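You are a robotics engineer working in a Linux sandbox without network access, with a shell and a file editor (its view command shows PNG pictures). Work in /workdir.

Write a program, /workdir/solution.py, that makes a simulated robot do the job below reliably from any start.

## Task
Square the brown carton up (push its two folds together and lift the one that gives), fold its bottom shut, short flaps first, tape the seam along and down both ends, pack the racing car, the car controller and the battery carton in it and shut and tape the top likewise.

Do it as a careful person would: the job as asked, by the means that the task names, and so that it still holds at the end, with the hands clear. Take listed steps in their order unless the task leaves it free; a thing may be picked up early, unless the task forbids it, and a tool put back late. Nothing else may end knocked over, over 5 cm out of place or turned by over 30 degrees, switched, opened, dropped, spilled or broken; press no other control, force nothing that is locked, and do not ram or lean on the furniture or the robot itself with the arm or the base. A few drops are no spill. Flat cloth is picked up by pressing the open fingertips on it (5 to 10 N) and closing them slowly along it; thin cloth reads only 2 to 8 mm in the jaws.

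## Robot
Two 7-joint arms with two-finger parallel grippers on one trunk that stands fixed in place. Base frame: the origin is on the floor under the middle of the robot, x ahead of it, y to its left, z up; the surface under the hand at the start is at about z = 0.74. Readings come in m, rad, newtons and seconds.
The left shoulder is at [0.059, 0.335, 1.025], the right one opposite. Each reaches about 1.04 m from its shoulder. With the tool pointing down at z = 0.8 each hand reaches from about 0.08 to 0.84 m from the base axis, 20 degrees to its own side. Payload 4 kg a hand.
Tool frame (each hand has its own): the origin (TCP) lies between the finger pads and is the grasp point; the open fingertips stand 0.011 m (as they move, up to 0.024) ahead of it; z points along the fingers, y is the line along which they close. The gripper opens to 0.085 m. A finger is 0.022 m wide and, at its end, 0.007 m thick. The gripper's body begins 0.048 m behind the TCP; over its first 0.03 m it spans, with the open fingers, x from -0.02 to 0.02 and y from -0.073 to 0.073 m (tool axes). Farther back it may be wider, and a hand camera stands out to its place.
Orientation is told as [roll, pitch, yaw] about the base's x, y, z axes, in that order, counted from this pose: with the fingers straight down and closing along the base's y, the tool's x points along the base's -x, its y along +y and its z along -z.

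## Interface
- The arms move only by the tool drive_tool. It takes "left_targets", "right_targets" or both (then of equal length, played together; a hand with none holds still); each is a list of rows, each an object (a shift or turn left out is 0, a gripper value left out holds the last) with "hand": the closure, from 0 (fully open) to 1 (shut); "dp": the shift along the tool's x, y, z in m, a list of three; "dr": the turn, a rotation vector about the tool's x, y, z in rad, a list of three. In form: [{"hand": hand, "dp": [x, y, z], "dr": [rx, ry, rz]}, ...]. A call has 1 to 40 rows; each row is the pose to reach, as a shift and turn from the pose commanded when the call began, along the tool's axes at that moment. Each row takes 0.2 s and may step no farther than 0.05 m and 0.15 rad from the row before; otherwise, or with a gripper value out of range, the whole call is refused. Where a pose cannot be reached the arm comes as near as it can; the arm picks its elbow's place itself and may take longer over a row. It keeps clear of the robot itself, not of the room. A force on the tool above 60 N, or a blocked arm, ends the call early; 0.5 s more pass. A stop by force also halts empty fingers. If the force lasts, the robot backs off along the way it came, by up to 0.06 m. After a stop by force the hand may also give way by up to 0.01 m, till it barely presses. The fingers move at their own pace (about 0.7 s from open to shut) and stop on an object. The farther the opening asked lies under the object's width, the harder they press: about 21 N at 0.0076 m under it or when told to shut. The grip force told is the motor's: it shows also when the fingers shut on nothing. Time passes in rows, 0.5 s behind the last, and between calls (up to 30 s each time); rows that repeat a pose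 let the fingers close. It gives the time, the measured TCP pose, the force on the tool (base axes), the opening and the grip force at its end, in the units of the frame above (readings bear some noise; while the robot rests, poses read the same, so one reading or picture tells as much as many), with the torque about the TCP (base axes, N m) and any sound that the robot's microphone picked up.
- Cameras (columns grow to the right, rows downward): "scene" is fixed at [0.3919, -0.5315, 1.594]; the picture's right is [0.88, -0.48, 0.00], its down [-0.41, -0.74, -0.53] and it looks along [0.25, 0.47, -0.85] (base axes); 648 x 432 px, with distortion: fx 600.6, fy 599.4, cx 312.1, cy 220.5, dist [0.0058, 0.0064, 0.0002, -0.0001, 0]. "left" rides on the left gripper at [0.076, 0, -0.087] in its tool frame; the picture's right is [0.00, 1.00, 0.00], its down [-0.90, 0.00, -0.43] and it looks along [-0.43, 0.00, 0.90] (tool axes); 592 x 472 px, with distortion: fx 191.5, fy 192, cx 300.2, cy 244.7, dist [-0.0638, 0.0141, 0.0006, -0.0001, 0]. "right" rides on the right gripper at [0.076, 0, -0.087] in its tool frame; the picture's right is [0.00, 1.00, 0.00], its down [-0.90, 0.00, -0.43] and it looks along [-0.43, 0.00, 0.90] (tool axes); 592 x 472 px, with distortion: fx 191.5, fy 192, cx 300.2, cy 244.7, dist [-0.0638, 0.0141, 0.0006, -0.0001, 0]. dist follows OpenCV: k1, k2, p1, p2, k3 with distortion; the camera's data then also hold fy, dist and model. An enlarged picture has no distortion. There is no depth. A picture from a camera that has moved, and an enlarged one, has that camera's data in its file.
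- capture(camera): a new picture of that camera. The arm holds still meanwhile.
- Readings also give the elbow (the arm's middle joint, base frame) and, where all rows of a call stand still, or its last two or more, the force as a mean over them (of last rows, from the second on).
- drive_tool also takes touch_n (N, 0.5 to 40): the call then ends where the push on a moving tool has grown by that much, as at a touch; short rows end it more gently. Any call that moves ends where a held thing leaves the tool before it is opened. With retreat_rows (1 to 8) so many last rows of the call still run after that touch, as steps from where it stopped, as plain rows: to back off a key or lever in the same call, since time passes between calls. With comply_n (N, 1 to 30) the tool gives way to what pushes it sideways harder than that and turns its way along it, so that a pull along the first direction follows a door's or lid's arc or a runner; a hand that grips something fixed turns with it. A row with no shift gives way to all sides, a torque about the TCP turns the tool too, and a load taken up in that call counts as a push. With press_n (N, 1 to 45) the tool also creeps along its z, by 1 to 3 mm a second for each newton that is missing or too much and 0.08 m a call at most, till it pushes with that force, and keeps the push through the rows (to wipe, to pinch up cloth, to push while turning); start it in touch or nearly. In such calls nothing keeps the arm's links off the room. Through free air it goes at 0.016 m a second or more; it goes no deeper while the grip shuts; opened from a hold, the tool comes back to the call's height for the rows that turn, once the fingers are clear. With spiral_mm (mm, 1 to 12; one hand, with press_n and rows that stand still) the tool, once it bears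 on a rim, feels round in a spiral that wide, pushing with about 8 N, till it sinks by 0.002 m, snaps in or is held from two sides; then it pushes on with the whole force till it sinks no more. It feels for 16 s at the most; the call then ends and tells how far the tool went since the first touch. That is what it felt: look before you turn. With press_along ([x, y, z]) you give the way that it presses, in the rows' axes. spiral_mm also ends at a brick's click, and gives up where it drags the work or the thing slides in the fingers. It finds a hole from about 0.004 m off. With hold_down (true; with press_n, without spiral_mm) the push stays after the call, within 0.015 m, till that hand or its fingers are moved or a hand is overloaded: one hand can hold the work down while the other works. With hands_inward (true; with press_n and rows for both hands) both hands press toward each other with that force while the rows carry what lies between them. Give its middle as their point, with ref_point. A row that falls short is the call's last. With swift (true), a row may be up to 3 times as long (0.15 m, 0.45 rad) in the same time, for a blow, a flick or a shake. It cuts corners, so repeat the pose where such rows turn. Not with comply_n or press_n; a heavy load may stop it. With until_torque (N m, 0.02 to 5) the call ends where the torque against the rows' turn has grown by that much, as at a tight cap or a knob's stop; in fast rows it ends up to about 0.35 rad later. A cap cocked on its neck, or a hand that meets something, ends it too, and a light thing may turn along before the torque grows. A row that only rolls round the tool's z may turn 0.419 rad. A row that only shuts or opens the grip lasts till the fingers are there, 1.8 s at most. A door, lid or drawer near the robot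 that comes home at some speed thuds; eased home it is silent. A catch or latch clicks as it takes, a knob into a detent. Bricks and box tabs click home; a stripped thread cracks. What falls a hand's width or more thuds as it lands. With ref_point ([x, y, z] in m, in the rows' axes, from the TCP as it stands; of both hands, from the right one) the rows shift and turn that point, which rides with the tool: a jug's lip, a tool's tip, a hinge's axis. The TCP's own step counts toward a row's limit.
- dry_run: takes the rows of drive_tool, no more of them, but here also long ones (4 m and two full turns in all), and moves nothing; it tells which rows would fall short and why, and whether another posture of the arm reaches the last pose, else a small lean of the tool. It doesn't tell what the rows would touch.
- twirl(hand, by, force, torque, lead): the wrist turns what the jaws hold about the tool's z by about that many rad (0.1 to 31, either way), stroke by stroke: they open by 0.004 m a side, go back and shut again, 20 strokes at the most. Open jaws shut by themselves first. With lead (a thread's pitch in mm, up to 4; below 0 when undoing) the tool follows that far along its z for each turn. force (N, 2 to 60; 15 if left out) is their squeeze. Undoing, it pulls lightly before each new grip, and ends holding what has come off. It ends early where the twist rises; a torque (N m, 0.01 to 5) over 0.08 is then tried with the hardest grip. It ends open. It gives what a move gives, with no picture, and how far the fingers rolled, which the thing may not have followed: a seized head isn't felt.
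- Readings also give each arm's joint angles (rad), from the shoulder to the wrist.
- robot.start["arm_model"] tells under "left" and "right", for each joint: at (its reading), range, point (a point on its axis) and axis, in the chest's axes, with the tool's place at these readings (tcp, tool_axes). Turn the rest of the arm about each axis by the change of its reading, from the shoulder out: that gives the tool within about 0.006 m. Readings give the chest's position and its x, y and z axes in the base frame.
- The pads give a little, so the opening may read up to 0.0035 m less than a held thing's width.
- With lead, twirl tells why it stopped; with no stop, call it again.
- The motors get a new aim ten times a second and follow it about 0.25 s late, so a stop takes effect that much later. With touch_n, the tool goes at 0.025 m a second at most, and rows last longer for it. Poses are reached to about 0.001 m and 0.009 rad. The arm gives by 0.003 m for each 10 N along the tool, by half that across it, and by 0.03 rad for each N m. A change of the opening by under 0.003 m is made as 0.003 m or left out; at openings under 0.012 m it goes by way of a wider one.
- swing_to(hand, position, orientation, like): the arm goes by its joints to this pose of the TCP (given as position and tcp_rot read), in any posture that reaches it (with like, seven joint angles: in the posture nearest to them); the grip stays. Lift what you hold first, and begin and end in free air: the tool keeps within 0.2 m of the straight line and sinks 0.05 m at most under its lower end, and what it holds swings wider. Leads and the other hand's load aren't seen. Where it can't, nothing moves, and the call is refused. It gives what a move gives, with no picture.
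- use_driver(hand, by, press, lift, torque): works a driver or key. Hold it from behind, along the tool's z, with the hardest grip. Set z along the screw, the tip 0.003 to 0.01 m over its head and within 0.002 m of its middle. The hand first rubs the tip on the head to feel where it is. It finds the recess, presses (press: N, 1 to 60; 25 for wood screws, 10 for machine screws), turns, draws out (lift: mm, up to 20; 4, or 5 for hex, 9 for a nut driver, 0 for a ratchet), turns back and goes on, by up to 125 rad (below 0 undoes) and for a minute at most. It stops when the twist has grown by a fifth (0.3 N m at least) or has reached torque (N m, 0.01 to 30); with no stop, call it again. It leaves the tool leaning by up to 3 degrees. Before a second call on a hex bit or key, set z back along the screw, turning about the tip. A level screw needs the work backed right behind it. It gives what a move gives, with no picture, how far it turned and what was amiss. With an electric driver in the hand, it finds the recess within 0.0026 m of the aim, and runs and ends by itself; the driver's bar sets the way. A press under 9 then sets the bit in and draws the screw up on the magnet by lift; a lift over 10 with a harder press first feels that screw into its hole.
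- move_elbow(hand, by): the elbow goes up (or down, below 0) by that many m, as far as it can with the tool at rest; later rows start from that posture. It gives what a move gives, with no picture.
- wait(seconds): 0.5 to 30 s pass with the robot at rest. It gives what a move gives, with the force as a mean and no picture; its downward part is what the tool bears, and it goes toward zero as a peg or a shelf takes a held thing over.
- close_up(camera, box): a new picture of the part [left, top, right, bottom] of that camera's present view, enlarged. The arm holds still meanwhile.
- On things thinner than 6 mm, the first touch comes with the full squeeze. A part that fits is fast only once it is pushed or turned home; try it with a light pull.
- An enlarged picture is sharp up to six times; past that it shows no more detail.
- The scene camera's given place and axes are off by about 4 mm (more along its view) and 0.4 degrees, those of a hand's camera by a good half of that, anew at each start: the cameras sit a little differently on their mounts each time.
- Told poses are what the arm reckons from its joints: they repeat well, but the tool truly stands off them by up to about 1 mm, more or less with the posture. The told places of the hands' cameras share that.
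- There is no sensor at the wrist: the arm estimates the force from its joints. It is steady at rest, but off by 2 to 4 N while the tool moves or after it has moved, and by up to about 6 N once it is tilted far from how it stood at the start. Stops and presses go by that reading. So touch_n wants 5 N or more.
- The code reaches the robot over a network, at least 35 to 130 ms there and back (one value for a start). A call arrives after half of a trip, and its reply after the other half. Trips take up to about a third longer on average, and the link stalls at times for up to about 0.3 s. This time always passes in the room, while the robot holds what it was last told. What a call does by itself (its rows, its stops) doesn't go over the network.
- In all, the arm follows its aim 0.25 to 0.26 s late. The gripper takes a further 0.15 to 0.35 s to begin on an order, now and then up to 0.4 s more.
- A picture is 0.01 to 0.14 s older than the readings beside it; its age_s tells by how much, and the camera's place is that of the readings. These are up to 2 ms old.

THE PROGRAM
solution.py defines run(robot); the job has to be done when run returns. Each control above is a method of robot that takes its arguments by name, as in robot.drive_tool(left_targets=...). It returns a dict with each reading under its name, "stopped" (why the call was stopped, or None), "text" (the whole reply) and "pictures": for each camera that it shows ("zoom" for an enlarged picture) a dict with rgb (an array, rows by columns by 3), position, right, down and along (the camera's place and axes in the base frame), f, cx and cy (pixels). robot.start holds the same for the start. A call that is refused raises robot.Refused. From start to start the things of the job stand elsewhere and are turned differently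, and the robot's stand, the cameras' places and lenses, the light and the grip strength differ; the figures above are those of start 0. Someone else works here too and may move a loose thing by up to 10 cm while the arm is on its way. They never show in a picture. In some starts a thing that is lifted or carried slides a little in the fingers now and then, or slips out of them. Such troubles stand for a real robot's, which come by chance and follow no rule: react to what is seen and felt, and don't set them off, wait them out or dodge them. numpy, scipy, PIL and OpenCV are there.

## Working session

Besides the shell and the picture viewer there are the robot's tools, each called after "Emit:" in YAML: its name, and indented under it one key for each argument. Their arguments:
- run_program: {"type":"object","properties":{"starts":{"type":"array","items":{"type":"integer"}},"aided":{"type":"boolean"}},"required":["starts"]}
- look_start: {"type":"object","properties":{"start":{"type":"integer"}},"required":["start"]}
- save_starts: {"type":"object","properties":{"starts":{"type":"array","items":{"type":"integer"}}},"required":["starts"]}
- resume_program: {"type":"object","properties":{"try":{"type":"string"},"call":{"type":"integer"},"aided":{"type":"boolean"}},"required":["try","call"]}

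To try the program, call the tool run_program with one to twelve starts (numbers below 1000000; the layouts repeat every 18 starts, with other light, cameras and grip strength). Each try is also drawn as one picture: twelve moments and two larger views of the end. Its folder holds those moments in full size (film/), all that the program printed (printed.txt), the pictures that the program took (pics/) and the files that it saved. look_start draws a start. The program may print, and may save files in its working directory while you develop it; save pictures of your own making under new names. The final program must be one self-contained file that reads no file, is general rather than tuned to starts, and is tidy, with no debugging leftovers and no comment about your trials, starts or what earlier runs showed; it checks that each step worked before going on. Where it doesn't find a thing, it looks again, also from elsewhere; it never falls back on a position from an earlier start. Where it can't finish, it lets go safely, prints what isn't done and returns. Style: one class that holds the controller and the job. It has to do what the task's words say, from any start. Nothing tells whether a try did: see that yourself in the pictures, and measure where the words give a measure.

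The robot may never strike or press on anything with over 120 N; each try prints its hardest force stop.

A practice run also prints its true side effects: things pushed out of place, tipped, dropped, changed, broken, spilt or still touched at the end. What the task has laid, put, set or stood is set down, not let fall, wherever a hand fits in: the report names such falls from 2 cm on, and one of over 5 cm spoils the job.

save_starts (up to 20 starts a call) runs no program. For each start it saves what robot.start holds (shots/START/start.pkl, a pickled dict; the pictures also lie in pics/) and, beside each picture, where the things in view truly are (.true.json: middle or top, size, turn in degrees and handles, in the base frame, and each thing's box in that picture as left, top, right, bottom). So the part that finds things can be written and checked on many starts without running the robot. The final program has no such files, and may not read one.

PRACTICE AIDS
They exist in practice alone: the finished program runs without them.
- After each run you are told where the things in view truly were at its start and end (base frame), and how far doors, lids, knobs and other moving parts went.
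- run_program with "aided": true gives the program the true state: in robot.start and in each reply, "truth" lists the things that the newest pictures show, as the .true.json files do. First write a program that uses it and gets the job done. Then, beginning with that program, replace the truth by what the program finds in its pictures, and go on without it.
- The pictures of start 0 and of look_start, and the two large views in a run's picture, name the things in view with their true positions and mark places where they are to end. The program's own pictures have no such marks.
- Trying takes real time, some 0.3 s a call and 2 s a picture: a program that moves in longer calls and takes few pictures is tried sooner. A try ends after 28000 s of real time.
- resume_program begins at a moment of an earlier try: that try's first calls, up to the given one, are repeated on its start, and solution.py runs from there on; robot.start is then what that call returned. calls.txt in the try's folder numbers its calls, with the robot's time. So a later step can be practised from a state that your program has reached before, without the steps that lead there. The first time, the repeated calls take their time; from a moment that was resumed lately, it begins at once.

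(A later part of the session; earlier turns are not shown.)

```bash
cd /workdir; cat src/a_head.py src/b_arms.py
```

```text
"""Make up a carton, pack it and tape it shut with a two-armed robot.

Lengths are in metres and angles in degrees. A pose is (position, axes). The carton's own
axes are s (along the seam, away from the robot), l (to the left of that) and z (up).
"""
import math
import re
from functools import partial
from itertools import permutations, product

import cv2
import numpy as np
from scipy.optimize import least_squares
from scipy.spatial.transform import Rotation

X, Y, Z = np.eye(3)
HANDS = ("left", "right")
TABLE = 0.74

# Gripper and arm
JAWS = 0.0853                   # full opening
FINGER = (0.011, 0.007)         # half width and thickness of a fingertip
WRIST = 0.3095                  # from the TCP back to the wrist
REACH = 0.70                    # from shoulder to wrist, with some to spare
ELBOW_ROOM = 0.36               # with the wrist nearer to the shoulder's axis, the arm turns over
EASY_JOINTS = [0.0, 0.3, 0.0, 1.5, 0.0, 1.4, 0.0]
CAMERA = np.array([0.076, 0.0, -0.087])

# Carton, from crease to crease
LONG, SHORT, DEEP, FLAP, BOARD = 0.24, 0.17, 0.101, 0.085, 0.0035
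END = (LONG + BOARD) / 2                        # from its middle to the outside of an end wall
ON_FLAPS = TABLE + FLAP + DEEP / 2 + 0.0005     # height of the walls' middle, standing on open flaps
ON_BOTTOM = TABLE + DEEP / 2 + 0.002            # ... and on the taped bottom

# Its shapes on the way: the height of its top edges, and their length and width
SHAPES = {
    "flat": (TABLE + 0.009, (LONG + SHORT + 0.003, DEEP + 2 * FLAP)),
    "lying": (TABLE + SHORT + BOARD, (LONG + BOARD, DEEP + 2 * FLAP)),
    "standing": (ON_FLAPS + DEEP / 2 + FLAP - 0.002, (LONG + BOARD, SHORT + BOARD)),
    "bottom up": (ON_FLAPS + (DEEP + BOARD) / 2, (LONG + BOARD, SHORT + BOARD)),
    "open": (ON_BOTTOM + DEEP / 2 + FLAP - 0.002, (LONG + BOARD, SHORT + BOARD)),
    "shut": (ON_BOTTOM + (DEEP + BOARD) / 2, (LONG + BOARD, SHORT + BOARD)),
}

# Where both arms can do the work: x, y and the heading of the carton's length
FLAT_PLACE = (0.47, -0.20, 90.0)
WORK_PLACE = (0.50, -0.14, 19.0)
PARKING = [(0.375, 0.49), (0.375, 0.40), (0.375, 0.31)]
GUN_STAND = (0.63, -0.53, 10.0)
GUN_REFUGE = (0.56, -0.53, 35.0)
GUN_TIPPING = (0.54, -0.47, 0.0)

# The points of the table that each hand looks at when it searches
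LOOKOUTS = {
    "left": [(0.76, 0.08), (0.52, 0.08), (0.38, 0.40), (0.30, 0.05), (0.62, 0.35), (0.55, -0.22)],
    "right": [(0.60, -0.52), (0.42, -0.50), (0.76, -0.50), (0.72, -0.25), (0.70, 0.0), (0.36, -0.15)],
}

# Goods: length, width and height, how well their outline has to fit, and their place (s, l) in the carton
GOODS = {
    "racing car": dict(size=(0.122, 0.055, 0.036), fit=0.005, slot=(0.038, 0.004)),
    "car controller": dict(size=(0.104, 0.038, 0.032), fit=0.0035, slot=(-0.028, 0.010)),
    "battery carton": dict(size=(0.060, 0.032, 0.053), fit=0.003, slot=(-0.082, 0.0)),
}

# Tape gun, lying on its side plate: x from handle to head, z up, origin in its middle
GUN_GRIP = np.array([-0.040, -0.0175, -0.003])
GUN_HEEL = np.array([0.1415, -0.062, -0.029])
GUN_ROLLER = np.array([0.1415, -0.050, 0.0])
GUN_HUB = np.array([0.037, 0.0095, 0.024])
CIRCLE = [(math.cos(k / 10), math.sin(k / 10)) for k in range(63)]
HUB_BODY = GUN_HUB + [(0.0365 * a, 0.0365 * b, 0) for a, b in CIRCLE]
HANDLE_BODY = np.array([(x, 0.011 * a - 0.0175, 0.0165 * b) for a, b in CIRCLE[::4] for x in (-0.150, -0.024)])
HANDLE_END = np.array([-0.152, -0.0175, 0.0])
GUN_HEIGHT, HANDLE_WIDTH = 0.029, 0.022
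ROLLER_RADIUS = 0.012
GUN_HOLDS = {                   # by what it lies on: where to lift it from above, and its width there
    "plate": ((-0.040, -0.0175, 0.026), HANDLE_WIDTH),
    "hub": ((-0.058, -0.0175, 0.026), HANDLE_WIDTH),
    "edge": ((0.022, -0.0205, 0.075), 0.058),
}
GUN_SLANT = 16.0                # the pads hold more twist when they lie aslant on the handle


def sin(angle):
    return math.sin(math.radians(angle))


def cos(angle):
    return math.cos(math.radians(angle))


def wrap(angle, period=360.0):
    return (angle + period / 2) % period - period / 2


def unit(v):
    return np.asarray(v, float) / np.linalg.norm(v)


def heading(angle):
    return np.array([cos(angle), sin(angle), 0.0])


def bearing(v):
    return math.degrees(math.atan2(v[1], v[0]))


def spin(axis, angle):
    return Rotation.from_rotvec(np.asarray(axis, float) * math.radians(angle)).as_matrix()


def axes(z, x):
    """Tool axes with the fingers along z and the camera on the side of x."""
    z = unit(z)
    x = unit(x - z * (x @ z))
    return np.column_stack([x, np.cross(z, x), z])


def leaning(toward, angle, camera):
    """Tool axes with the fingers down and the wrist leaning toward a level direction."""
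    return axes(-cos(angle) * Z - sin(angle) * toward, camera)


def shifted(pose, by):
    return pose[0] + by, pose[1]


def good_body(size, boxy):
    """Corner points of a box, or of a rounded thing, with the given length, width and height."""
    corners = np.array(list(product((-0.5, 0.5), (-0.5, 0.5), (0, 1)))) * size
    return corners if boxy else np.vstack([corners * share for share in ((1, 0.6, 0.55), (0.85, 1, 0.6), (0.45, 0.6, 1))])


def gun_in_hand(slip):
    """The gun's origin and axes in the tool's frame, once its handle has slid and turned by slip."""
    turn = (np.diag([1.0, -1.0, -1.0]) @ spin(Y, GUN_SLANT + slip[2])).T
    return -turn @ (GUN_GRIP - [slip[0], 0, slip[1]]), turn


def tip_length(opening):
    """How far the fingertips stand ahead of the TCP."""
    return 0.0242 - 0.057 * (1 - math.sqrt(1 - ((opening / 2 - 0.0045) / 0.057) ** 2))


def fingertip(point, tool, push, opening=0.0, finger=0):
    """The pose in which a fingertip touches a point of a surface that it pushes along push.

    With finger = +1 or -1 only the finger on that side of the tool's y axis counts.
    """
    side = np.clip(6 * push @ tool, -1, 1)
    if finger:
        across = finger * (opening + FINGER[1]) / 2 + side[1] * FINGER[1] / 2
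    else:
        across = side[1] * (opening / 2 + FINGER[1])
    return point - tool @ np.array([side[0] * FINGER[0], across, tip_length(opening)]), tool


class Packer:
    """The controller of both arms and the job that they do."""

    def __init__(self, robot):
        self.robot = robot
        self.state = robot.start
        self.aim = {hand: self.pose(hand) for hand in HANDS}     # what the robot was last told
        self.goal = dict(self.aim)                               # what the job wants held
        self.sounds = []
        self.arms = {hand: self.arm_model(hand) for hand in HANDS}
        self.mounts = {hand: np.zeros(6) for hand in HANDS}      # each camera's shift and turn on its mount
        self.table_tints = {}
        self.loads = {}                                          # by hand: name and width of what it carries
        self.places = {}                                         # by name: where a thing was last seen or put
        self.leeway = 0.0                                        # on the fit of the goods, once a search has failed
        self.trail = []                                          # the left hand's poses since it took a thing
        self.misses = 0                                          # failed grasps in a row
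        self.parked = []
        self.flaps_bent = False                                  # folding has begun, but has not been finished
        self.turn_begun = False
        self.tape_laid = False                                   # a strip is laid, but not looked at yet
        self.gun_home = None
        self.gun_seat = None                                     # how the gun looked in the hand when taken
        self.gun_slip = np.zeros(3)

    # ------------------------------------------------------------------ readings and arm model

    def pose(self, hand):
        turn = Rotation.from_euler("xyz", self.state[hand + "_tcp_rot"]).as_matrix()
        return np.array(self.state[hand + "_position"]), turn @ np.diag([-1.0, 1.0, -1.0])

    def force(self, hand):
        return np.array(self.state[hand + "_wrist_force"])

    def opening(self, hand):
        return self.state[hand + "_grip_width"]

    def joints(self, hand):
        return np.array(self.state[hand + "_joint angles"])

    def arm_model(self, hand):
        model = self.state["arm_model"][hand]
        chest, turn = np.array(self.state["chest position"]), np.array(self.state["chest axes"]).T
        axis = np.array([turn @ unit(a) for a in model["axis"]])
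        tool = Rotation.from_matrix(turn @ np.array(model["tool_axes"]).T).as_matrix()
        return dict(at=np.array(model["at"]), range=np.array(model["range"]), axis=axis, tool=tool,
                    point=np.array(model["point"]) @ turn.T + chest, tcp=turn @ model["tcp"] + chest)

    def forward(self, hand, joints):
        """The tool's pose, and a point on each joint's axis with its direction."""
        arm = self.arms[hand]
        turns = Rotation.from_rotvec(arm["axis"] * (joints - arm["at"])[:, None]).as_matrix()
        turn, shift, points, directions = np.eye(3), np.zeros(3), [], []
        for point, axis, own in zip(arm["point"], arm["axis"], turns):
            points.append(turn @ point + shift)
            directions.append(turn @ axis)
            shift = shift + turn @ (point - own @ point)
            turn = turn @ own
        return turn @ arm["tcp"] + shift, turn @ arm["tool"], np.array(points), np.array(directions)

    def inverse(self, hand, pose, joints):
        """Joint angles near the given ones for a pose, and by how much they miss it."""
        low, high = (self.arms[hand]["range"] + [0.04, -0.04]).T
        for count in range(30):
            position, tool, points, directions = self.forward(hand, joints)
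            pull = -0.3 * (count < 2) * np.eye(7)[2] * joints   # keeps the elbow up
            error = np.r_[pose[0] - position, 0.3 * Rotation.from_matrix(pose[1] @ tool.T).as_rotvec()]
            miss = np.linalg.norm(error)
            if miss < 3e-4:
                break
            jacobian = np.vstack([np.cross(directions, position - points).T, 0.3 * directions.T])
            for _ in range(2):
                damped = jacobian @ jacobian.T + (1e-4 + 0.02 * miss ** 2) * np.eye(6)
                change = pull + jacobian.T @ np.linalg.solve(damped, error - jacobian @ pull)
                jacobian[:, ((joints <= low) & (change < 0)) | ((joints >= high) & (change > 0))] = 0
            joints = np.clip(joints + change * 0.5 / max(0.5, np.abs(change).max()), low, high)
        return joints, miss

    def shortfall(self, hand, poses, joints=None):
        """The worst miss along a row of poses, and the joint angles at its end."""
        joints, worst = self.joints(hand) if joints is None else joints, 0.0
        for pose in poses:
            joints, miss = self.inverse(hand, pose, joints)
            worst = max(worst, miss)
        return worst, joints

    def wrist(self, hand, pose):
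        """The way from the shoulder to the wrist."""
        return pose[0] - WRIST * pose[1][:, 2] - self.arms[hand]["point"][1]

    def within_reach(self, hand, place, camera, least=0.0):
        """The pose place(tool axes) with the wrist leaning to or from its shoulder as far as the arm needs."""
        toward = unit((self.arms[hand]["point"][1] - place(axes(-Z, camera))[0]) * [1, 1, 0])
        for angle in sorted(range(-30, 46, 3), key=lambda angle: abs(angle - least)):
            pose = place(leaning(toward, angle, camera))
            wrist = self.wrist(hand, pose)
            if np.linalg.norm(wrist) < REACH and np.linalg.norm(wrist[:2]) > ELBOW_ROOM:
                break
        return pose

    def raised(self, hand, pose, by):
        """A pose higher up, with the wrist leaning to its shoulder if the arm needs that."""
        axis = unit(np.cross(Z, self.arms[hand]["point"][1] - pose[0]))
        for angle in range(0, 46, 3):
            above = pose[0] + by * Z, spin(axis, angle) @ pose[1]
            if np.linalg.norm(self.wrist(hand, above)) < REACH + 0.02:
                break
        return above

    # ------------------------------------------------------------------ moving

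    @staticmethod
    def between(start, end, share):
        turn = Rotation.from_matrix(start[1].T @ end[1]).as_rotvec()
        return start[0] + share * (end[0] - start[0]), start[1] @ Rotation.from_rotvec(share * turn).as_matrix()

    @staticmethod
    def rows_needed(start, end, step, turn=0.135):
        angle = Rotation.from_matrix(start[1].T @ end[1]).magnitude()
        return max(1, math.ceil(np.linalg.norm(end[0] - start[0]) / step), math.ceil(angle / turn))

    def move(self, left=None, right=None, step=0.04, jaws=None, **options):
        """Drive through poses (one or a list for each hand) and return why it ended early, or None.

        jaws gives openings by hand. A hand without poses keeps its goal, and with it its push.
        The robot also reports a held thing gone when open fingers leave what they pressed on,
        so a loss is judged by the opening.
        """
        paths = {hand: path if isinstance(path, list) else [self.goal[hand] if path is None else path]
                 for hand, path in zip(HANDS, (left, right))}
        ways = [{hand: path[min(i, len(path) - 1)] for hand, path in paths.items()}
                for i in range(max(map(len, paths.values())))]
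        while ways:
            rows, last = [], self.aim
            for way in ways:
                count = max(self.rows_needed(last[hand], way[hand], step) for hand in HANDS)
                rows += [{hand: self.between(last[hand], way[hand], (k + 1) / count) for hand in HANDS}
                         for k in range(count)]
                last = way
            stop = self.drive(rows[:40], jaws or {}, options)
            done = 40
            for hand, (name, width) in list(self.loads.items()):
                if self.opening(hand) < 0.6 * width:
                    del self.loads[hand]
                    self.places[name] = (*self.pose(hand)[0][:2], 0)
                    stop = f"the {name} slipped out of the fingers"
            if stop:
                if "held thing" not in stop:
                    self.goal = dict(self.aim)
                    return stop
                done = min(int(re.search(r"row (\d+)", stop).group(1)), len(rows) - 1)
            ways = rows[done:]
        self.goal = dict(self.aim)
        self.trail.append(self.goal["left"])
        return None

    def drive(self, rows, jaws, options):
        targets = {}
        for hand in HANDS:
            position, tool = self.aim[hand]
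            grip = {"hand": float(np.clip(1 - jaws[hand] / JAWS, 0, 1))} if hand in jaws else {}
            own = [dict(grip, dp=(tool.T @ (row[hand][0] - position)).round(6).tolist(),
                        dr=Rotation.from_matrix(tool.T @ row[hand][1]).as_rotvec().round(6).tolist())
                   for row in rows]
            if grip or any(any(row["dp"] + row["dr"]) for row in own):
                targets[hand + "_targets"] = own
        if not targets:
            return None
        self.state = self.robot.drive_tool(**targets, **options)
        lines = self.state["text"].split("\n")
        self.sounds += [line for line in lines if line.startswith("heard")]
        stop = self.state["stopped"] or next((line for line in lines if "out of reach" in line), None)
        self.aim = {hand: self.pose(hand) for hand in HANDS} if stop else rows[-1]
        return stop

    def go(self, left=None, right=None, **options):
        """A move that has to get to its end."""
        stop = self.move(left, right, **options)
        if stop:
            raise RuntimeError("a move ended early: " + stop)

    def wait(self, seconds):
        self.state = self.robot.wait(seconds=seconds)

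    def grip(self, hand, opening):
        self.go(jaws={hand: opening})

    def lift(self, hand, by, **options):
        self.go(**{hand: shifted(self.goal[hand], by * Z)}, **options)

    def lower(self, left=None, right=None, step=0.02):
        """Come down close beside something, and end at an unexpected touch."""
        self.go(left, right, step=step, touch_n=12)

    def squeeze(self, across, least):
        """Make sure that the carton pushes the hands apart."""
        self.note("squeeze")
        if (self.force("left") - self.force("right")) @ across < 2 * least:
            raise RuntimeError("the carton is not between the hands")

    @staticmethod
    def sweep(start, end, count=None, long_way=False):
        """Poses that swing the fingers the shortest way and roll about them the short or long way."""
        axis = np.cross(start[1][:, 2], end[1][:, 2])
        swing = math.degrees(math.atan2(np.linalg.norm(axis), start[1][:, 2] @ end[1][:, 2]))
        axis = axis / max(np.linalg.norm(axis), 1e-9)
        roll = bearing(((spin(axis, swing) @ start[1]).T @ end[1])[:, 0])
        roll -= math.copysign(360, roll) * long_way
        count = count or 1 + int(max(np.linalg.norm(end[0] - start[0]) / 0.039, math.hypot(swing, roll) / 7.5))
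        return [(start[0] + share * (end[0] - start[0]), spin(axis, swing * share) @ start[1] @ spin(Z, roll * share))
                for share in np.arange(1, count + 1) / count]

    def route(self, hand, end, start=None, joints=None):
        """Cost, roll direction and last joint angles of the better way to a pose."""
        start, choices = start or self.goal[hand], []
        for long_way in (False, True):
            count = len(self.sweep(start, end, None, long_way)) // 4 + 1
            miss, last = self.shortfall(hand, self.sweep(start, end, count, long_way), joints)
            choices.append((100 * max(miss - 0.001, 0) + max(abs(last[6]) - 2.7, 0) + 0.02 * long_way, long_way, last))
            if choices[0][0] < 0.02:
                break
        return min(choices, key=lambda choice: choice[0])

    def travel(self, left=None, right=None, **options):
        """Go through free air, rolling each wrist the way that its joint allows."""
        ends = {hand: end for hand, end in zip(HANDS, (left, right)) if end is not None}
        long_way = {hand: self.route(hand, end)[1] for hand, end in ends.items()}
        count = max(len(self.sweep(self.goal[hand], end, None, long_way[hand])) for hand, end in ends.items())
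        return self.move(**{hand: self.sweep(self.goal[hand], end, count, long_way[hand])
                            for hand, end in ends.items()}, **options)

    def reach(self, left=None, right=None, **options):
        """A travel that has to get to its end."""
        stop = self.travel(left, right, **options)
        if stop:
            raise RuntimeError("a move ended early: " + stop)

    def aside(self, hand):
        """The pose in which a hand waits clear of the work."""
        if hand == "left":
            return np.array([0.46, 0.24, 1.06]), axes(-Z, heading(330))
        return np.array([0.46, -0.48, 1.08]), axes(-Z, heading(0))

    def retire(self, *hands):
        """Take hands aside and bring their arms back to an easy posture."""
        self.reach(**{hand: self.aside(hand) for hand in hands})
        for hand in hands:
            if abs(self.joints(hand)[0]) > 1.5 or self.joints(hand)[5] < 0:
                self.unwind(hand)
            elif abs(self.joints(hand)[0]) > 0.9:
                self.raise_elbow(hand)

    def raise_elbow(self, hand):
        self.state = self.robot.move_elbow(hand=hand, by=0.1)

    def unwind(self, hand):
        """Swing back an arm whose shoulder or wrist has turned over, to a higher point if need be."""
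        for rise in (0, 0.03, 0.06, 0.09):
            try:
                self.state = self.robot.swing_to(hand=hand, position=(self.pose(hand)[0] + rise * Z).tolist(),
                                                 orientation=self.state[hand + "_tcp_rot"], like=EASY_JOINTS)
            except self.robot.Refused:
                continue
            self.aim[hand] = self.goal[hand] = self.pose(hand)
            return

    def withdraw(self, hand):
        self.lift(hand, max(1.03 - self.goal[hand][0][2], 0))
        self.retire(hand)

    def view(self, hand, point, distance, camera):
        """The pose from which a hand's camera sees a point straight along the fingers."""
        return self.within_reach(hand, lambda tool: (point - tool @ (CAMERA + distance * Z), tool), camera)
```

```bash
cd /workdir; cat src/c_look.py src/c_sight.py
```

```text
    # ------------------------------------------------------------------ pictures

    def picture(self, hand):
        return self.developed(hand, self.robot.capture(camera=hand)["pictures"][hand])

    def developed(self, hand, raw):
        """A hand's picture with the part that is clear of the fingers, and with its tints.

        The tints are the logarithms of red over green, of green over blue and of the brightness,
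        less those of the table.
        """
        picture = self.mounted(raw, self.mounts[hand])
        logs = np.log(cv2.GaussianBlur(raw["rgb"].astype(np.float32), (0, 0), 0.7) + 6)
        picture["tints"] = np.dstack([logs[..., 0] - logs[..., 1], logs[..., 1] - logs[..., 2], logs.mean(axis=2)])
        rows, columns = np.indices(logs.shape[:2])
        aside, down = np.abs(columns - raw["cx"]) / raw["f"], (rows - raw["cy"]) / raw["f"]
        gap = 4 * self.opening(hand)
        picture["clear"] = down < np.where(aside < gap - 0.03, 0.5, 0.085 + 0.3 * gap + 0.65 * (aside - gap - 0.12).clip(0))
        if hand not in self.table_tints:
            tints, seen = self.plan(picture, (0.55, -0.05, 0), TABLE, (0.25, 0.6), 0.01)
            tints = tints[seen & (tints[..., 1] > 0.15)]
            redness = tints[:, 0] - tints[:, 1]
            self.table_tints[hand] = np.median(tints[redness <= np.percentile(redness, 60)], axis=0)
        picture["tints"] -= self.table_tints[hand]
        return picture

    @staticmethod
    def mounted(picture, mount):
        """A picture with its camera's place put right by a shift and a turn in the camera's axes."""
        turn = np.column_stack([picture["right"], picture["down"], picture["along"]])
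        return dict(picture, eye=picture["position"] + turn @ mount[:3],
                    turn=turn @ Rotation.from_rotvec(mount[3:]).as_matrix())

    def calibrate(self, hand, pictures):
        """Learn how a camera sits on its mount from two pictures from one point, half a turn apart."""
        eye, half, step = pictures[0]["eye"], (0.24, 0.44), 0.002
        plans = [self.plan(picture, (*eye[:2], 0), TABLE, half, step) for picture in pictures]
        details = [tints[..., 2] - cv2.GaussianBlur(tints[..., 2], (0, 0), 5) for tints, _ in plans]
        first, second = ((128 + 127 * np.tanh(4 * detail)).astype(np.uint8) for detail in details)
        both = cv2.erode((plans[0][1] & plans[1][1]).astype(np.uint8), np.ones((25, 25)))
        spots = cv2.goodFeaturesToTrack(first, 200, 0.01, 10, mask=both, blockSize=7)
        if spots is None:
            return False
        moved, tracked, _ = cv2.calcOpticalFlowPyrLK(first, second, spots, None, maxLevel=2)
        corner = np.array([eye[0] - half[0], eye[1] - half[1], TABLE])
        pixels = [self.project(picture, corner + step * cells[tracked == 1] @ [Y, X])
                  for picture, cells in zip(pictures, (spots, moved))]

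        def misfit(mount):
            one, other = (self.mounted(picture, mount) for picture in pictures)
            offsets = self.project(other, self.cast(one, pixels[0], TABLE)) - pixels[1]
            return np.r_[2 * offsets.ravel(), mount / usual]

        usual = np.repeat([0.0025, 0.005], 3)
        result = least_squares(misfit, np.zeros(6), x_scale=usual, loss="soft_l1", bounds=(-4 * usual, 4 * usual))
        result = least_squares(misfit, result.x, x_scale=usual, loss="cauchy", bounds=(-4 * usual, 4 * usual))
        agreeing = np.sum(np.linalg.norm(result.fun[:-6].reshape(-1, 2), axis=1) < 1.5)
        self.note("mount %s %s %d of %d" % (hand, result.x * 1e3, agreeing, len(pixels[0])))
        if agreeing >= 20:
            self.mounts[hand] = result.x
        return agreeing >= 20

    @staticmethod
    def project(picture, points):
        local = (points - picture["eye"]) @ picture["turn"]
        flat = local[..., :2] / np.maximum(local[..., 2:], 0.001)
        radius = (flat ** 2).sum(axis=-1, keepdims=True)
        bent = flat * (1 + picture["dist"][0] * radius + picture["dist"][1] * radius ** 2)
        return bent * [picture["f"], picture["fy"]] + [picture["cx"], picture["cy"]]

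    @staticmethod
    def cast(picture, pixels, height):
        """The points at a height that pixels show."""
        lens = np.array([[picture["f"], 0, picture["cx"]], [0, picture["fy"], picture["cy"]], [0, 0, 1]])
        flat = cv2.undistortPoints(pixels.reshape(-1, 1, 2).astype(float), lens, np.array(picture["dist"]))[:, 0]
        rays = np.column_stack([flat, np.ones(len(flat))]) @ picture["turn"].T
        return picture["eye"] + rays * (picture["eye"][2] - height) / np.maximum(-rays[:, 2:], 0.01)

    def sample(self, picture, points):
        """The tints on a grid of points, and whether they are in view."""
        pixels = self.project(picture, points).clip(-9, 9999).astype(np.float32)
        return (cv2.remap(picture["tints"], pixels, None, cv2.INTER_LINEAR, borderMode=cv2.BORDER_REPLICATE),
                cv2.remap(picture["clear"].astype(np.uint8), pixels, None, cv2.INTER_NEAREST) > 0)

    def plan(self, picture, place, height, half, step):
        """Samples of a level plane round a place, with rows along its s and columns along its l."""
        middle, s, l = self.frame(place, height)
        along, across = (step * np.arange(-round(size / step), round(size / step) + 1) for size in half)
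        return self.sample(picture, middle + along[:, None, None] * s + across[:, None] * l)

    # ------------------------------------------------------------------ finding things by their outline

    def blobs(self, picture, name, height, least, most):
        """Convex outlines, as pixels and as points at a height, of a thing's colour with an area within limits.

        The glossy battery carton is also tried together with the glare next to it.
        """
        masks, outlines = [self.coloured(picture["tints"], name)], []
        if name == "battery carton":
            grey = cv2.cvtColor(picture["rgb"], cv2.COLOR_RGB2GRAY)
            masks.append(masks[0] | (grey > 1.35 * cv2.medianBlur(grey, 75)))
        for mask in masks:
            mask = cv2.morphologyEx((mask & picture["clear"]).astype(np.uint8), cv2.MORPH_CLOSE, np.ones((3, 3)))
            outlines += cv2.findContours(mask, cv2.RETR_EXTERNAL, cv2.CHAIN_APPROX_NONE)[0]
        for hull in (cv2.convexHull(outline)[:, 0] for outline in outlines if len(outline) > 20):
            outline = np.vstack([np.linspace(corner, after, round(math.dist(corner, after)), endpoint=False)
                                 for corner, after in zip(hull, np.roll(hull, -1, axis=0))])
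            points = self.cast(picture, outline, height)[:, :2].astype(np.float32)
            middle = points.mean(axis=0)
            if least < cv2.contourArea(points) < most and 0.15 < middle[0] < 1.0 and abs(middle[1]) < 0.8:
                yield outline, points

    def overhang(self, picture, outline, body):
        """How far, in pixels, the points of an outline lie outside the silhouette of a convex body."""
        points = self.project(picture, body)
        hull = points[cv2.convexHull(points.astype(np.float32), returnPoints=False).ravel()]
        sides = np.roll(hull, -1, axis=0) - hull
        normals = sides[:, ::-1] * [1, -1] / np.linalg.norm(sides, axis=1)[:, None]
        return (outline @ normals.T - (hull * normals).sum(axis=1)).max(axis=1)

    def fit(self, picture, parts, place):
        """The place on the table where bodies best fill their outlines, and the mean misfit."""
        def misfit(values):
            origin, turn = np.array([values[0], values[1], TABLE]), spin(Z, values[2])
            return np.concatenate([self.overhang(picture, outline, origin + body @ turn.T) for outline, body in parts])

        result = least_squares(misfit, place, x_scale=[0.001, 0.001, 1], loss="soft_l1", max_nfev=30)
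        distance = np.linalg.norm(picture["eye"] - [*result.x[:2], TABLE])
        return tuple(result.x), np.abs(result.fun).mean() * distance / picture["f"]

    @staticmethod
    def coloured(tints, name):
        """Where a picture's tints are those of a thing."""
        red, yellow, bright = np.moveaxis(tints, -1, 0)
        if name == "racing car":
            return (red < -0.35) & (bright > -1.7)
        if name == "car controller":
            return (red + yellow < -0.28) & (red > -0.3) & (bright > -0.5)
        if name == "battery carton":
            return ((yellow > 0.25) | ((red - yellow > 0.35) & (red > 0.1))) & (bright > -1.0)
        return (red - yellow > 0.52) & (red > 0.2)

    def see_good(self, picture, name):
        """The place of one of the goods with its length, width and height as it lies, or None."""
        red, yellow, _ = np.moveaxis(picture["tints"], 2, 0)
        length, width, height = GOODS[name]["size"]
        boxy, found = name == "battery carton", []
        ways = [((length, width, height), 0), ((length, height, width), 0.0008)] + [((height, width, length), 0.0008)] * boxy
        for outline, points in self.blobs(picture, name, TABLE + height / 2, 0.6 * length * width, 5 * length * width):
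            inside = cv2.fillPoly(np.zeros(red.shape, np.uint8), [outline.astype(np.int32)], 1)
            round_it = (cv2.dilate(inside, np.ones((9, 9))) > cv2.dilate(inside, np.ones((5, 5)))) & picture["clear"]
            on_table = np.sum(np.abs(yellow[round_it]) < 0.22) > 0.55 * round_it.sum()
            striped = np.mean(red[inside > 0] > 0.2) > 0.04 and np.mean(yellow[inside > 0] > 0.25) > 0.12
            if on_table and (striped or not boxy):
                middle, sides, angle = cv2.minAreaRect(points)
                for (size, doubt), turn in product(ways, (0, 90) if boxy else [90 * (sides[1] > sides[0])]):
                    place, misfit = self.fit(picture, [(outline, good_body(size, boxy))], (*middle, angle + turn))
                    found.append((misfit + doubt, (*place[:2], wrap(place[2], 180), size)))
        misfit, place = min(found, default=(1, None))
        self.misfit = misfit
        return place if misfit < GOODS[name]["fit"] + self.leeway else None

    def see_gun(self, picture):
        """The place of the tape gun and what it lies on (side plate, hub or edge), or None."""
        found = []
        for (hub, hub_points), (handle, handle_points) in permutations(self.blobs(picture, "gun", TABLE + 0.05, 0.001, 0.008), 2):
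            line = hub_points.mean(axis=0) - handle_points.mean(axis=0)
            if 0.07 < np.linalg.norm(line) < 0.17:
                angle = bearing(line) - 12
                guess = hub_points.mean(axis=0) - (spin(Z, angle) @ GUN_HUB)[:2]
                parts = [(hub, HUB_BODY + GUN_HEIGHT * Z), (handle, HANDLE_BODY + GUN_HEIGHT * Z)]
                found.append(self.fit(picture, parts, (*guess, angle))[::-1])
        misfit, place = min(found, default=(1, None))
        self.misfit = misfit
        return (*place, "plate") if misfit < 0.0045 else self.see_toppled_gun(picture)

    def see_toppled_gun(self, picture):
        """The same from its handle alone: a red bar with the tape roll or the pale plate at one end."""
        found = []
        for _, points in self.blobs(picture, "gun", TABLE + GUN_HEIGHT, 0.0015, 0.007):
            middle, sides, angle = cv2.minAreaRect(points)
            for turn in (0, 180) if 0.085 < max(sides) < 0.17 and max(sides) > 2.2 * min(sides) else ():
                turn += angle + 90 * (sides[1] > sides[0])
                origin = np.r_[middle, 0] - spin(Z, turn) @ (HANDLE_END + max(sides) / 2 * X)
                roll = origin + spin(Z, turn) @ [GUN_HUB[0], HANDLE_END[1], 0]
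                tints, seen = self.plan(picture, (*roll[:2], turn), TABLE + 0.06, (0.05, 0.085), 0.003)
                red, yellow, _ = np.moveaxis(tints * seen[..., None], 2, 0)
                share = np.mean(red > 0.15) + np.mean(red + yellow < -0.3) / 2
                rim = ((red > 0.2) & (yellow > 0.3)).mean(axis=0)
                band = np.convolve(rim, np.ones(15) / 15, "same")
                on_edge = band.max() > 0.5
                origin += on_edge * 0.003 * (band.argmax() - len(band) // 2) * heading(turn + 90)
                self.slit = round(share, 2), round(band.max(), 2), band.argmax() - len(band) // 2
                found.append((share, (*origin[:2], turn, "edge" if on_edge else "hub")))
        share, place = max(found, default=(0, None))
        return place if share > 0.2 else None

    def lies_at(self, picture, name, place):
        """Whether what shows of the gun or of one of the goods lies within its outline at a place."""
        if name in GOODS:
            body = good_body(place[3], True)
        else:
            body = (HUB_BODY if place[3] == "plate" else HANDLE_BODY) + GUN_HEIGHT * Z
        body = [place[0], place[1], TABLE] + body @ spin(Z, place[2]).T
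        scale = np.linalg.norm(picture["eye"] - body.mean(axis=0)) / picture["f"]
        misses = [np.percentile(self.overhang(picture, outline, body), 95) * scale
                  for outline, _ in self.blobs(picture, name, body[:, 2].mean(), 0.0012, 0.03)]
        self.note("hover %s" % np.round(np.array(misses) * 1e3, 1))
        return min(misses, default=1) < 0.006

    def see_gun_in_hand(self, picture):
        """How far the handle has slid lengthwise and crosswise between the pads and has turned, or None."""
        mask = cv2.morphologyEx(self.coloured(picture["tints"], "gun").astype(np.uint8), cv2.MORPH_OPEN, np.ones((5, 5)))
        outlines = cv2.findContours(mask, cv2.RETR_EXTERNAL, cv2.CHAIN_APPROX_NONE)[0]
        hub = max(outlines, key=cv2.contourArea, default=None)
        if hub is None or cv2.contourArea(hub) < 4000:
            return None
        hull, (position, tool) = cv2.convexHull(hub), self.pose("right")
        outline = np.array([pixel for pixel in hub[:, 0].tolist()
                            if cv2.pointPolygonTest(hull, pixel, True) < 1.2 and pixel[1] > 1], float)

        def misfit(slip):
            origin, turn = gun_in_hand(slip)
            return self.overhang(picture, outline, position + (origin + slip[3] * Y + HUB_BODY @ turn.T) @ tool.T)

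        result = least_squares(misfit, np.zeros(4), x_scale=[0.001, 0.001, 1, 0.001], loss="soft_l1", max_nfev=60)
        self.misfit = np.median(np.abs(result.fun))
        return result.x[:3] if np.median(np.abs(result.fun)) < 2 else None

    def see_tape(self, picture, seam, end):
        """Whether tape covers one half of a seam and runs on down the wall at that end.

        Glare may hide it on a stretch of the top.
        """
        top, s, l = seam
        run = np.r_[np.arange(-END, -0.006, 0.002), np.arange(0.012, 0.04, 0.001)][:, None, None]
        across = np.array([-0.046, -0.038, -0.014, -0.007, 0.007, 0.014, 0.038, 0.046])[:, None]
        tints, _ = self.sample(picture, top + end * (END + run.clip(None, 0)) * s - run.clip(0) * Z + across * l)
        tape = np.median(tints[:, 2:6], axis=1)
        darker, glossy = (tape - np.median(tints[:, [0, 1, 6, 7]], axis=1)) @ (X + Y), tape[:, 2] - tints[:, [1, 6], 2].max(axis=1)
        self.taped = np.array([np.median(part) for part in np.array_split(darker, 9)])
        shows = [np.median(part) > 0.15 for part in np.array_split(np.maximum(darker, glossy), 9)]
        return sum(shows[:6]) >= 2 and all(shows[6:])

    def see_packed(self, picture, place):
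        """The names of the goods that show on the floor of the open carton."""
        tints, _ = self.plan(picture, place, TABLE + 0.035, (LONG / 2 - 0.008, SHORT / 2 - 0.008), 0.002)
        tints = tints - np.median(tints, axis=(0, 1))
        masks = {name: self.coloured(tints, name) for name in GOODS}
        masks["battery carton"] &= tints[..., 2] > 0.1      # the shaded walls have its tint too
        self.note("packed %s" % [round(masks[n].sum() * 0.002 ** 2 / np.prod(GOODS[n]["size"][:2]), 2) for n in GOODS])
        return [name for name in GOODS if masks[name].sum() * 0.002 ** 2 > 0.25 * np.prod(GOODS[name]["size"][:2])]

    # ------------------------------------------------------------------ finding the carton by its top edges

    def edges(self, picture, place, height, half, step):
        """The strength of edges across s and across l on a level plane, and where it is in view."""
        tints, seen = self.plan(picture, place, height, half, step)
        tints = np.dstack([7 * tints[..., 0] - 3 * tints[..., 1], tints[..., 2]])
        seen = cv2.erode(seen.astype(np.uint8), np.ones((5, 5))) > 0
        sharp, long = max(0.6, 0.0012 / step), 0.008 / step
        slopes = [np.gradient(cv2.GaussianBlur(tints, (0, 0), sigmaX=x, sigmaY=y), axis=axis)
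                  for axis, (x, y) in enumerate([(long, sharp), (sharp, long)])]
        return [np.linalg.norm(slope, axis=2) * seen * 0.003 / step for slope in slopes], seen

    def search_top(self, picture, guess, height, size, spread):
        """The place near a guess where the four edges of a level rectangle show best."""
        step, span, best = 0.003, 70 if spread > 45 else 45, (0, guess)
        a, b = (round(side / 2 / step) for side in size)
        for angle in guess[2] + np.arange(-spread, spread + 1, 2):
            place = (*guess[:2], angle)
            strengths, seen = self.edges(picture, place, height, ((a + span) * step, (b + span) * step), step)
            ends, sides = (cv2.blur(np.where(seen, cv2.dilate(np.minimum(strength / 0.14, 1), np.ones((2, 2))), 0.4), box)
                           for strength, box in zip(strengths, [(2 * b, 1), (1, 2 * a)]))
            n = 2 * span + 1
            scores = np.array([ends[:n, b:b + n], ends[-n:, b:b + n], sides[a:a + n, :n], sides[a:a + n, -n:]])
            score = scores.mean(axis=0) + 0.5 * scores.min(axis=0)
            i, j = np.unravel_index(score.argmax(), score.shape)
            middle, s, l = self.frame(place, 0)
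            best = max(best, (score[i, j], (*(middle + step * ((i - span) * s + (j - span) * l))[:2], angle)))
        self.score = best[0]
        return best[1]

    def refine_top(self, picture, place, height, size):
        """A rectangle's place fitted to its edges, and whether they bear it out."""
        step, half = 0.001, np.round(np.array(size) * 500).astype(int)
        for window in (9, 6):
            strengths, _ = self.edges(picture, place, height, (half + 15) * step, step)
            rows, offsets, sides = [], [], []
            for axis, sign in product((0, 1), (-1, 1)):
                strength = np.moveaxis(strengths[axis], axis, 0)
                line = half[axis] + 15 + sign * half[axis]
                for at in np.linspace(-0.85, 0.85, 12) * half[1 - axis]:
                    profile = strength[line - window:line + window + 1, half[1 - axis] + 15 + round(at)]
                    if profile.max() > 0.09:
                        weights = np.maximum(profile - 0.5 * profile.max(), 0)
                        offsets.append(weights @ np.arange(-window, window + 1) / weights.sum())
                        rows.append([1 - axis, axis, math.radians(at) * (2 * axis - 1), sign * half[axis] / 100])
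                        sides.append(2 * axis + (sign > 0))
            if len(rows) < 12:
                return place, False
            rows = np.array(rows)
            fit = least_squares(lambda x: np.r_[rows @ x - offsets, 0.3 * x[3]], np.zeros(4), loss="cauchy")
            middle, s, l = self.frame(place, 0)
            place = (*(middle + step * (fit.x[0] * s + fit.x[1] * l))[:2], place[2] + fit.x[2])
        support = np.sort(np.bincount(sides, np.abs(fit.fun[:-1]) < 3.5, 4))
        self.support, self.scale = support, fit.x[3]
        return place, support[1] >= 6 and support.sum() >= 30 and abs(fit.x[3]) < 4

    def see_carton(self, picture, shape, guess, spread):
        """The carton's likeliest place in a shape, and whether it is sure.

        The heading of the flat one leads from its long wall to its short one; the slits show which is which.
        """
        height, size = SHAPES[shape]
        place, sure = self.refine_top(picture, self.search_top(picture, guess, height, size, spread), height, size)
        if shape != "flat":
            return place, sure
        bright = self.plan(picture, place, height, (0.05, 0.125), 0.001)[0][..., 2]
        profile = np.hstack([bright[:, :60], bright[:, -60:]]).mean(axis=1)
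        behind, ahead = (np.median(part) - part.min() for part in (profile[:31], profile[-31:]))
        self.slit = behind, ahead
        return (*place[:2], wrap(place[2] + 180 * (behind > ahead))), sure and abs(ahead - behind) > 0.08

    # ------------------------------------------------------------------ looking for things

    def survey(self):
        """Look down on the table with both hands, turn them round and look again."""
        self.retire(*HANDS)
        for shift in (0, -0.06):
            views = {hand: [] for hand in HANDS}
            for camera in (-X, X):
                self.reach(*[self.view(hand, np.array([0.53 + shift, y, TABLE]), 0.41, camera)
                             for hand, y in zip(HANDS, (0.10, -0.34))], jaws={"left": 0, "right": 0})
                for hand in HANDS:
                    views[hand].append(self.picture(hand))
            if all([self.calibrate(hand, views[hand]) for hand in HANDS]):
                break
        for name in GOODS:
            self.places[name] = self.see_good(views["left"][1], name) or self.see_good(views["left"][0], name)
        self.places["tape gun"] = self.see_gun(views["right"][0]) or self.see_gun(views["right"][1])

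    def find(self, name):
        """The place of the gun or of one of the goods: sought where it was, beside that, then all over."""
        hand, see = ("left", partial(self.see_good, name=name)) if name in GOODS else ("right", self.see_gun)
        close = 0.33 if name in GOODS else 0.37

        def look(spot, distance):
            self.reach(**{hand: self.view(hand, np.array([*spot[:2], TABLE + 0.03]), distance, X)}, jaws={hand: 0})
            return see(self.picture(hand))

        last = self.places.get(name)
        spots = [np.add(last[:2], shift) for shift in ((-0.02, 0), (-0.08, 0.08), (0.06, -0.08))] if last else []
        for count, spot in enumerate(spots + LOOKOUTS[hand]):
            place = look(spot, close if count < len(spots) else 0.4)
            if place:
                if math.dist(place[:2], spot) > 0.06:
                    place = look((place[0] - 0.02, place[1]), close) or place
                self.places[name] = place
                return place
        self.leeway = 0.002
        raise RuntimeError(f"the {name} is not to be seen")

    def look_for_carton(self, shape, guess, spread=16, held=False):
        """The carton's place if it has a given shape, else None. The left hand may be holding it."""
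        height, aimed = SHAPES[shape][0], guess
        for count in range(5):
            middle, s, l = self.frame(aimed, height)
            side = math.copysign(1, l @ heading(60)) * (-1 if count in (2, 4) else 1)
            eye = middle + (0.05 * held + 0.04 * (count > 2)) * s
            self.reach(right=self.view("right", eye, min(0.41, 1.24 - height), side * l), jaws={"right": 0})
            place, sure = self.see_carton(self.picture("right"), shape, aimed, 90 if count > 1 and not held else spread)
            if sure and (count > 1 or self.near(place, aimed, 0.05, 20)):
                self.places["carton"] = place
                return place
            aimed = place if sure or (shape == "flat" and count < 2) else guess
        return None

    def find_carton(self, shape, **options):
        place = self.look_for_carton(shape, self.places["carton"], **options)
        if place is None:
            raise RuntimeError(f"the carton is not to be seen {shape}")
        return place

    def goods_inside(self, carton):
        """The goods that show in the open carton, from above or, against glare, from its right."""
        middle, _, l = self.frame(carton, SHAPES["open"][0])
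        seen = []
        for aside in (0, 0.15):
            self.reach(right=self.view("right", middle - aside * l, 0.31, l))
            seen += self.see_packed(self.picture("right"), carton)
        return seen

    def is_taped(self, seam):
        """Look at both ends of a seam, from a second point where the first shows no tape."""
        top, s, l = seam
        for hand, end in zip(HANDS, (-1, 1)):
            for out, up in ((0.21, 0.15), (0.23, 0.2)):
                poses = {other: self.aside(other) for other in HANDS}
                poses[hand] = self.view(hand, top + end * out * s - 0.02 * l, up, -l)
                self.reach(**poses, jaws={hand: 0})
                if self.see_tape(self.picture(hand), seam, end):
                    break
            else:
                return False
        return True

    def take(self, hand, name, choose):
        """Close a hand on a thing, after a last look that it still lies where it was found.

        choose(place) gives the hand's pose, the width to be gripped and the pose to end in.
        """
        margin, self.misses = 0.016 if self.misses else 0.03, self.misses + 1
        place, confirmed = self.find(name), False
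        for _ in range(5):
            pose, width, end = choose(place)
            above = self.raised(hand, pose, 0.2 if name in GOODS else 0.25)
            self.reach(**{hand: above}, jaws={hand: min(width + margin, JAWS)})
            self.go(**{hand: shifted(pose, 0.065 * Z)})
            if self.lies_at(self.picture(hand), name, place) or confirmed:
                break
            self.go(**{hand: above})
            seen = self.find(name)
            place, confirmed = seen, self.near(seen, place, 0.007, 7)
        else:
            raise RuntimeError(f"the {name} does not stay in its place")
        self.lower(**{hand: pose})
        self.grip(hand, 0)
        self.note("took")
        if abs(self.opening(hand) - width) > 0.007:
            raise RuntimeError(f"the fingers have not closed on the {name}")
        self.loads[hand], self.trail, self.misses = (name, self.opening(hand)), [pose], 0
        return place, pose, end
```

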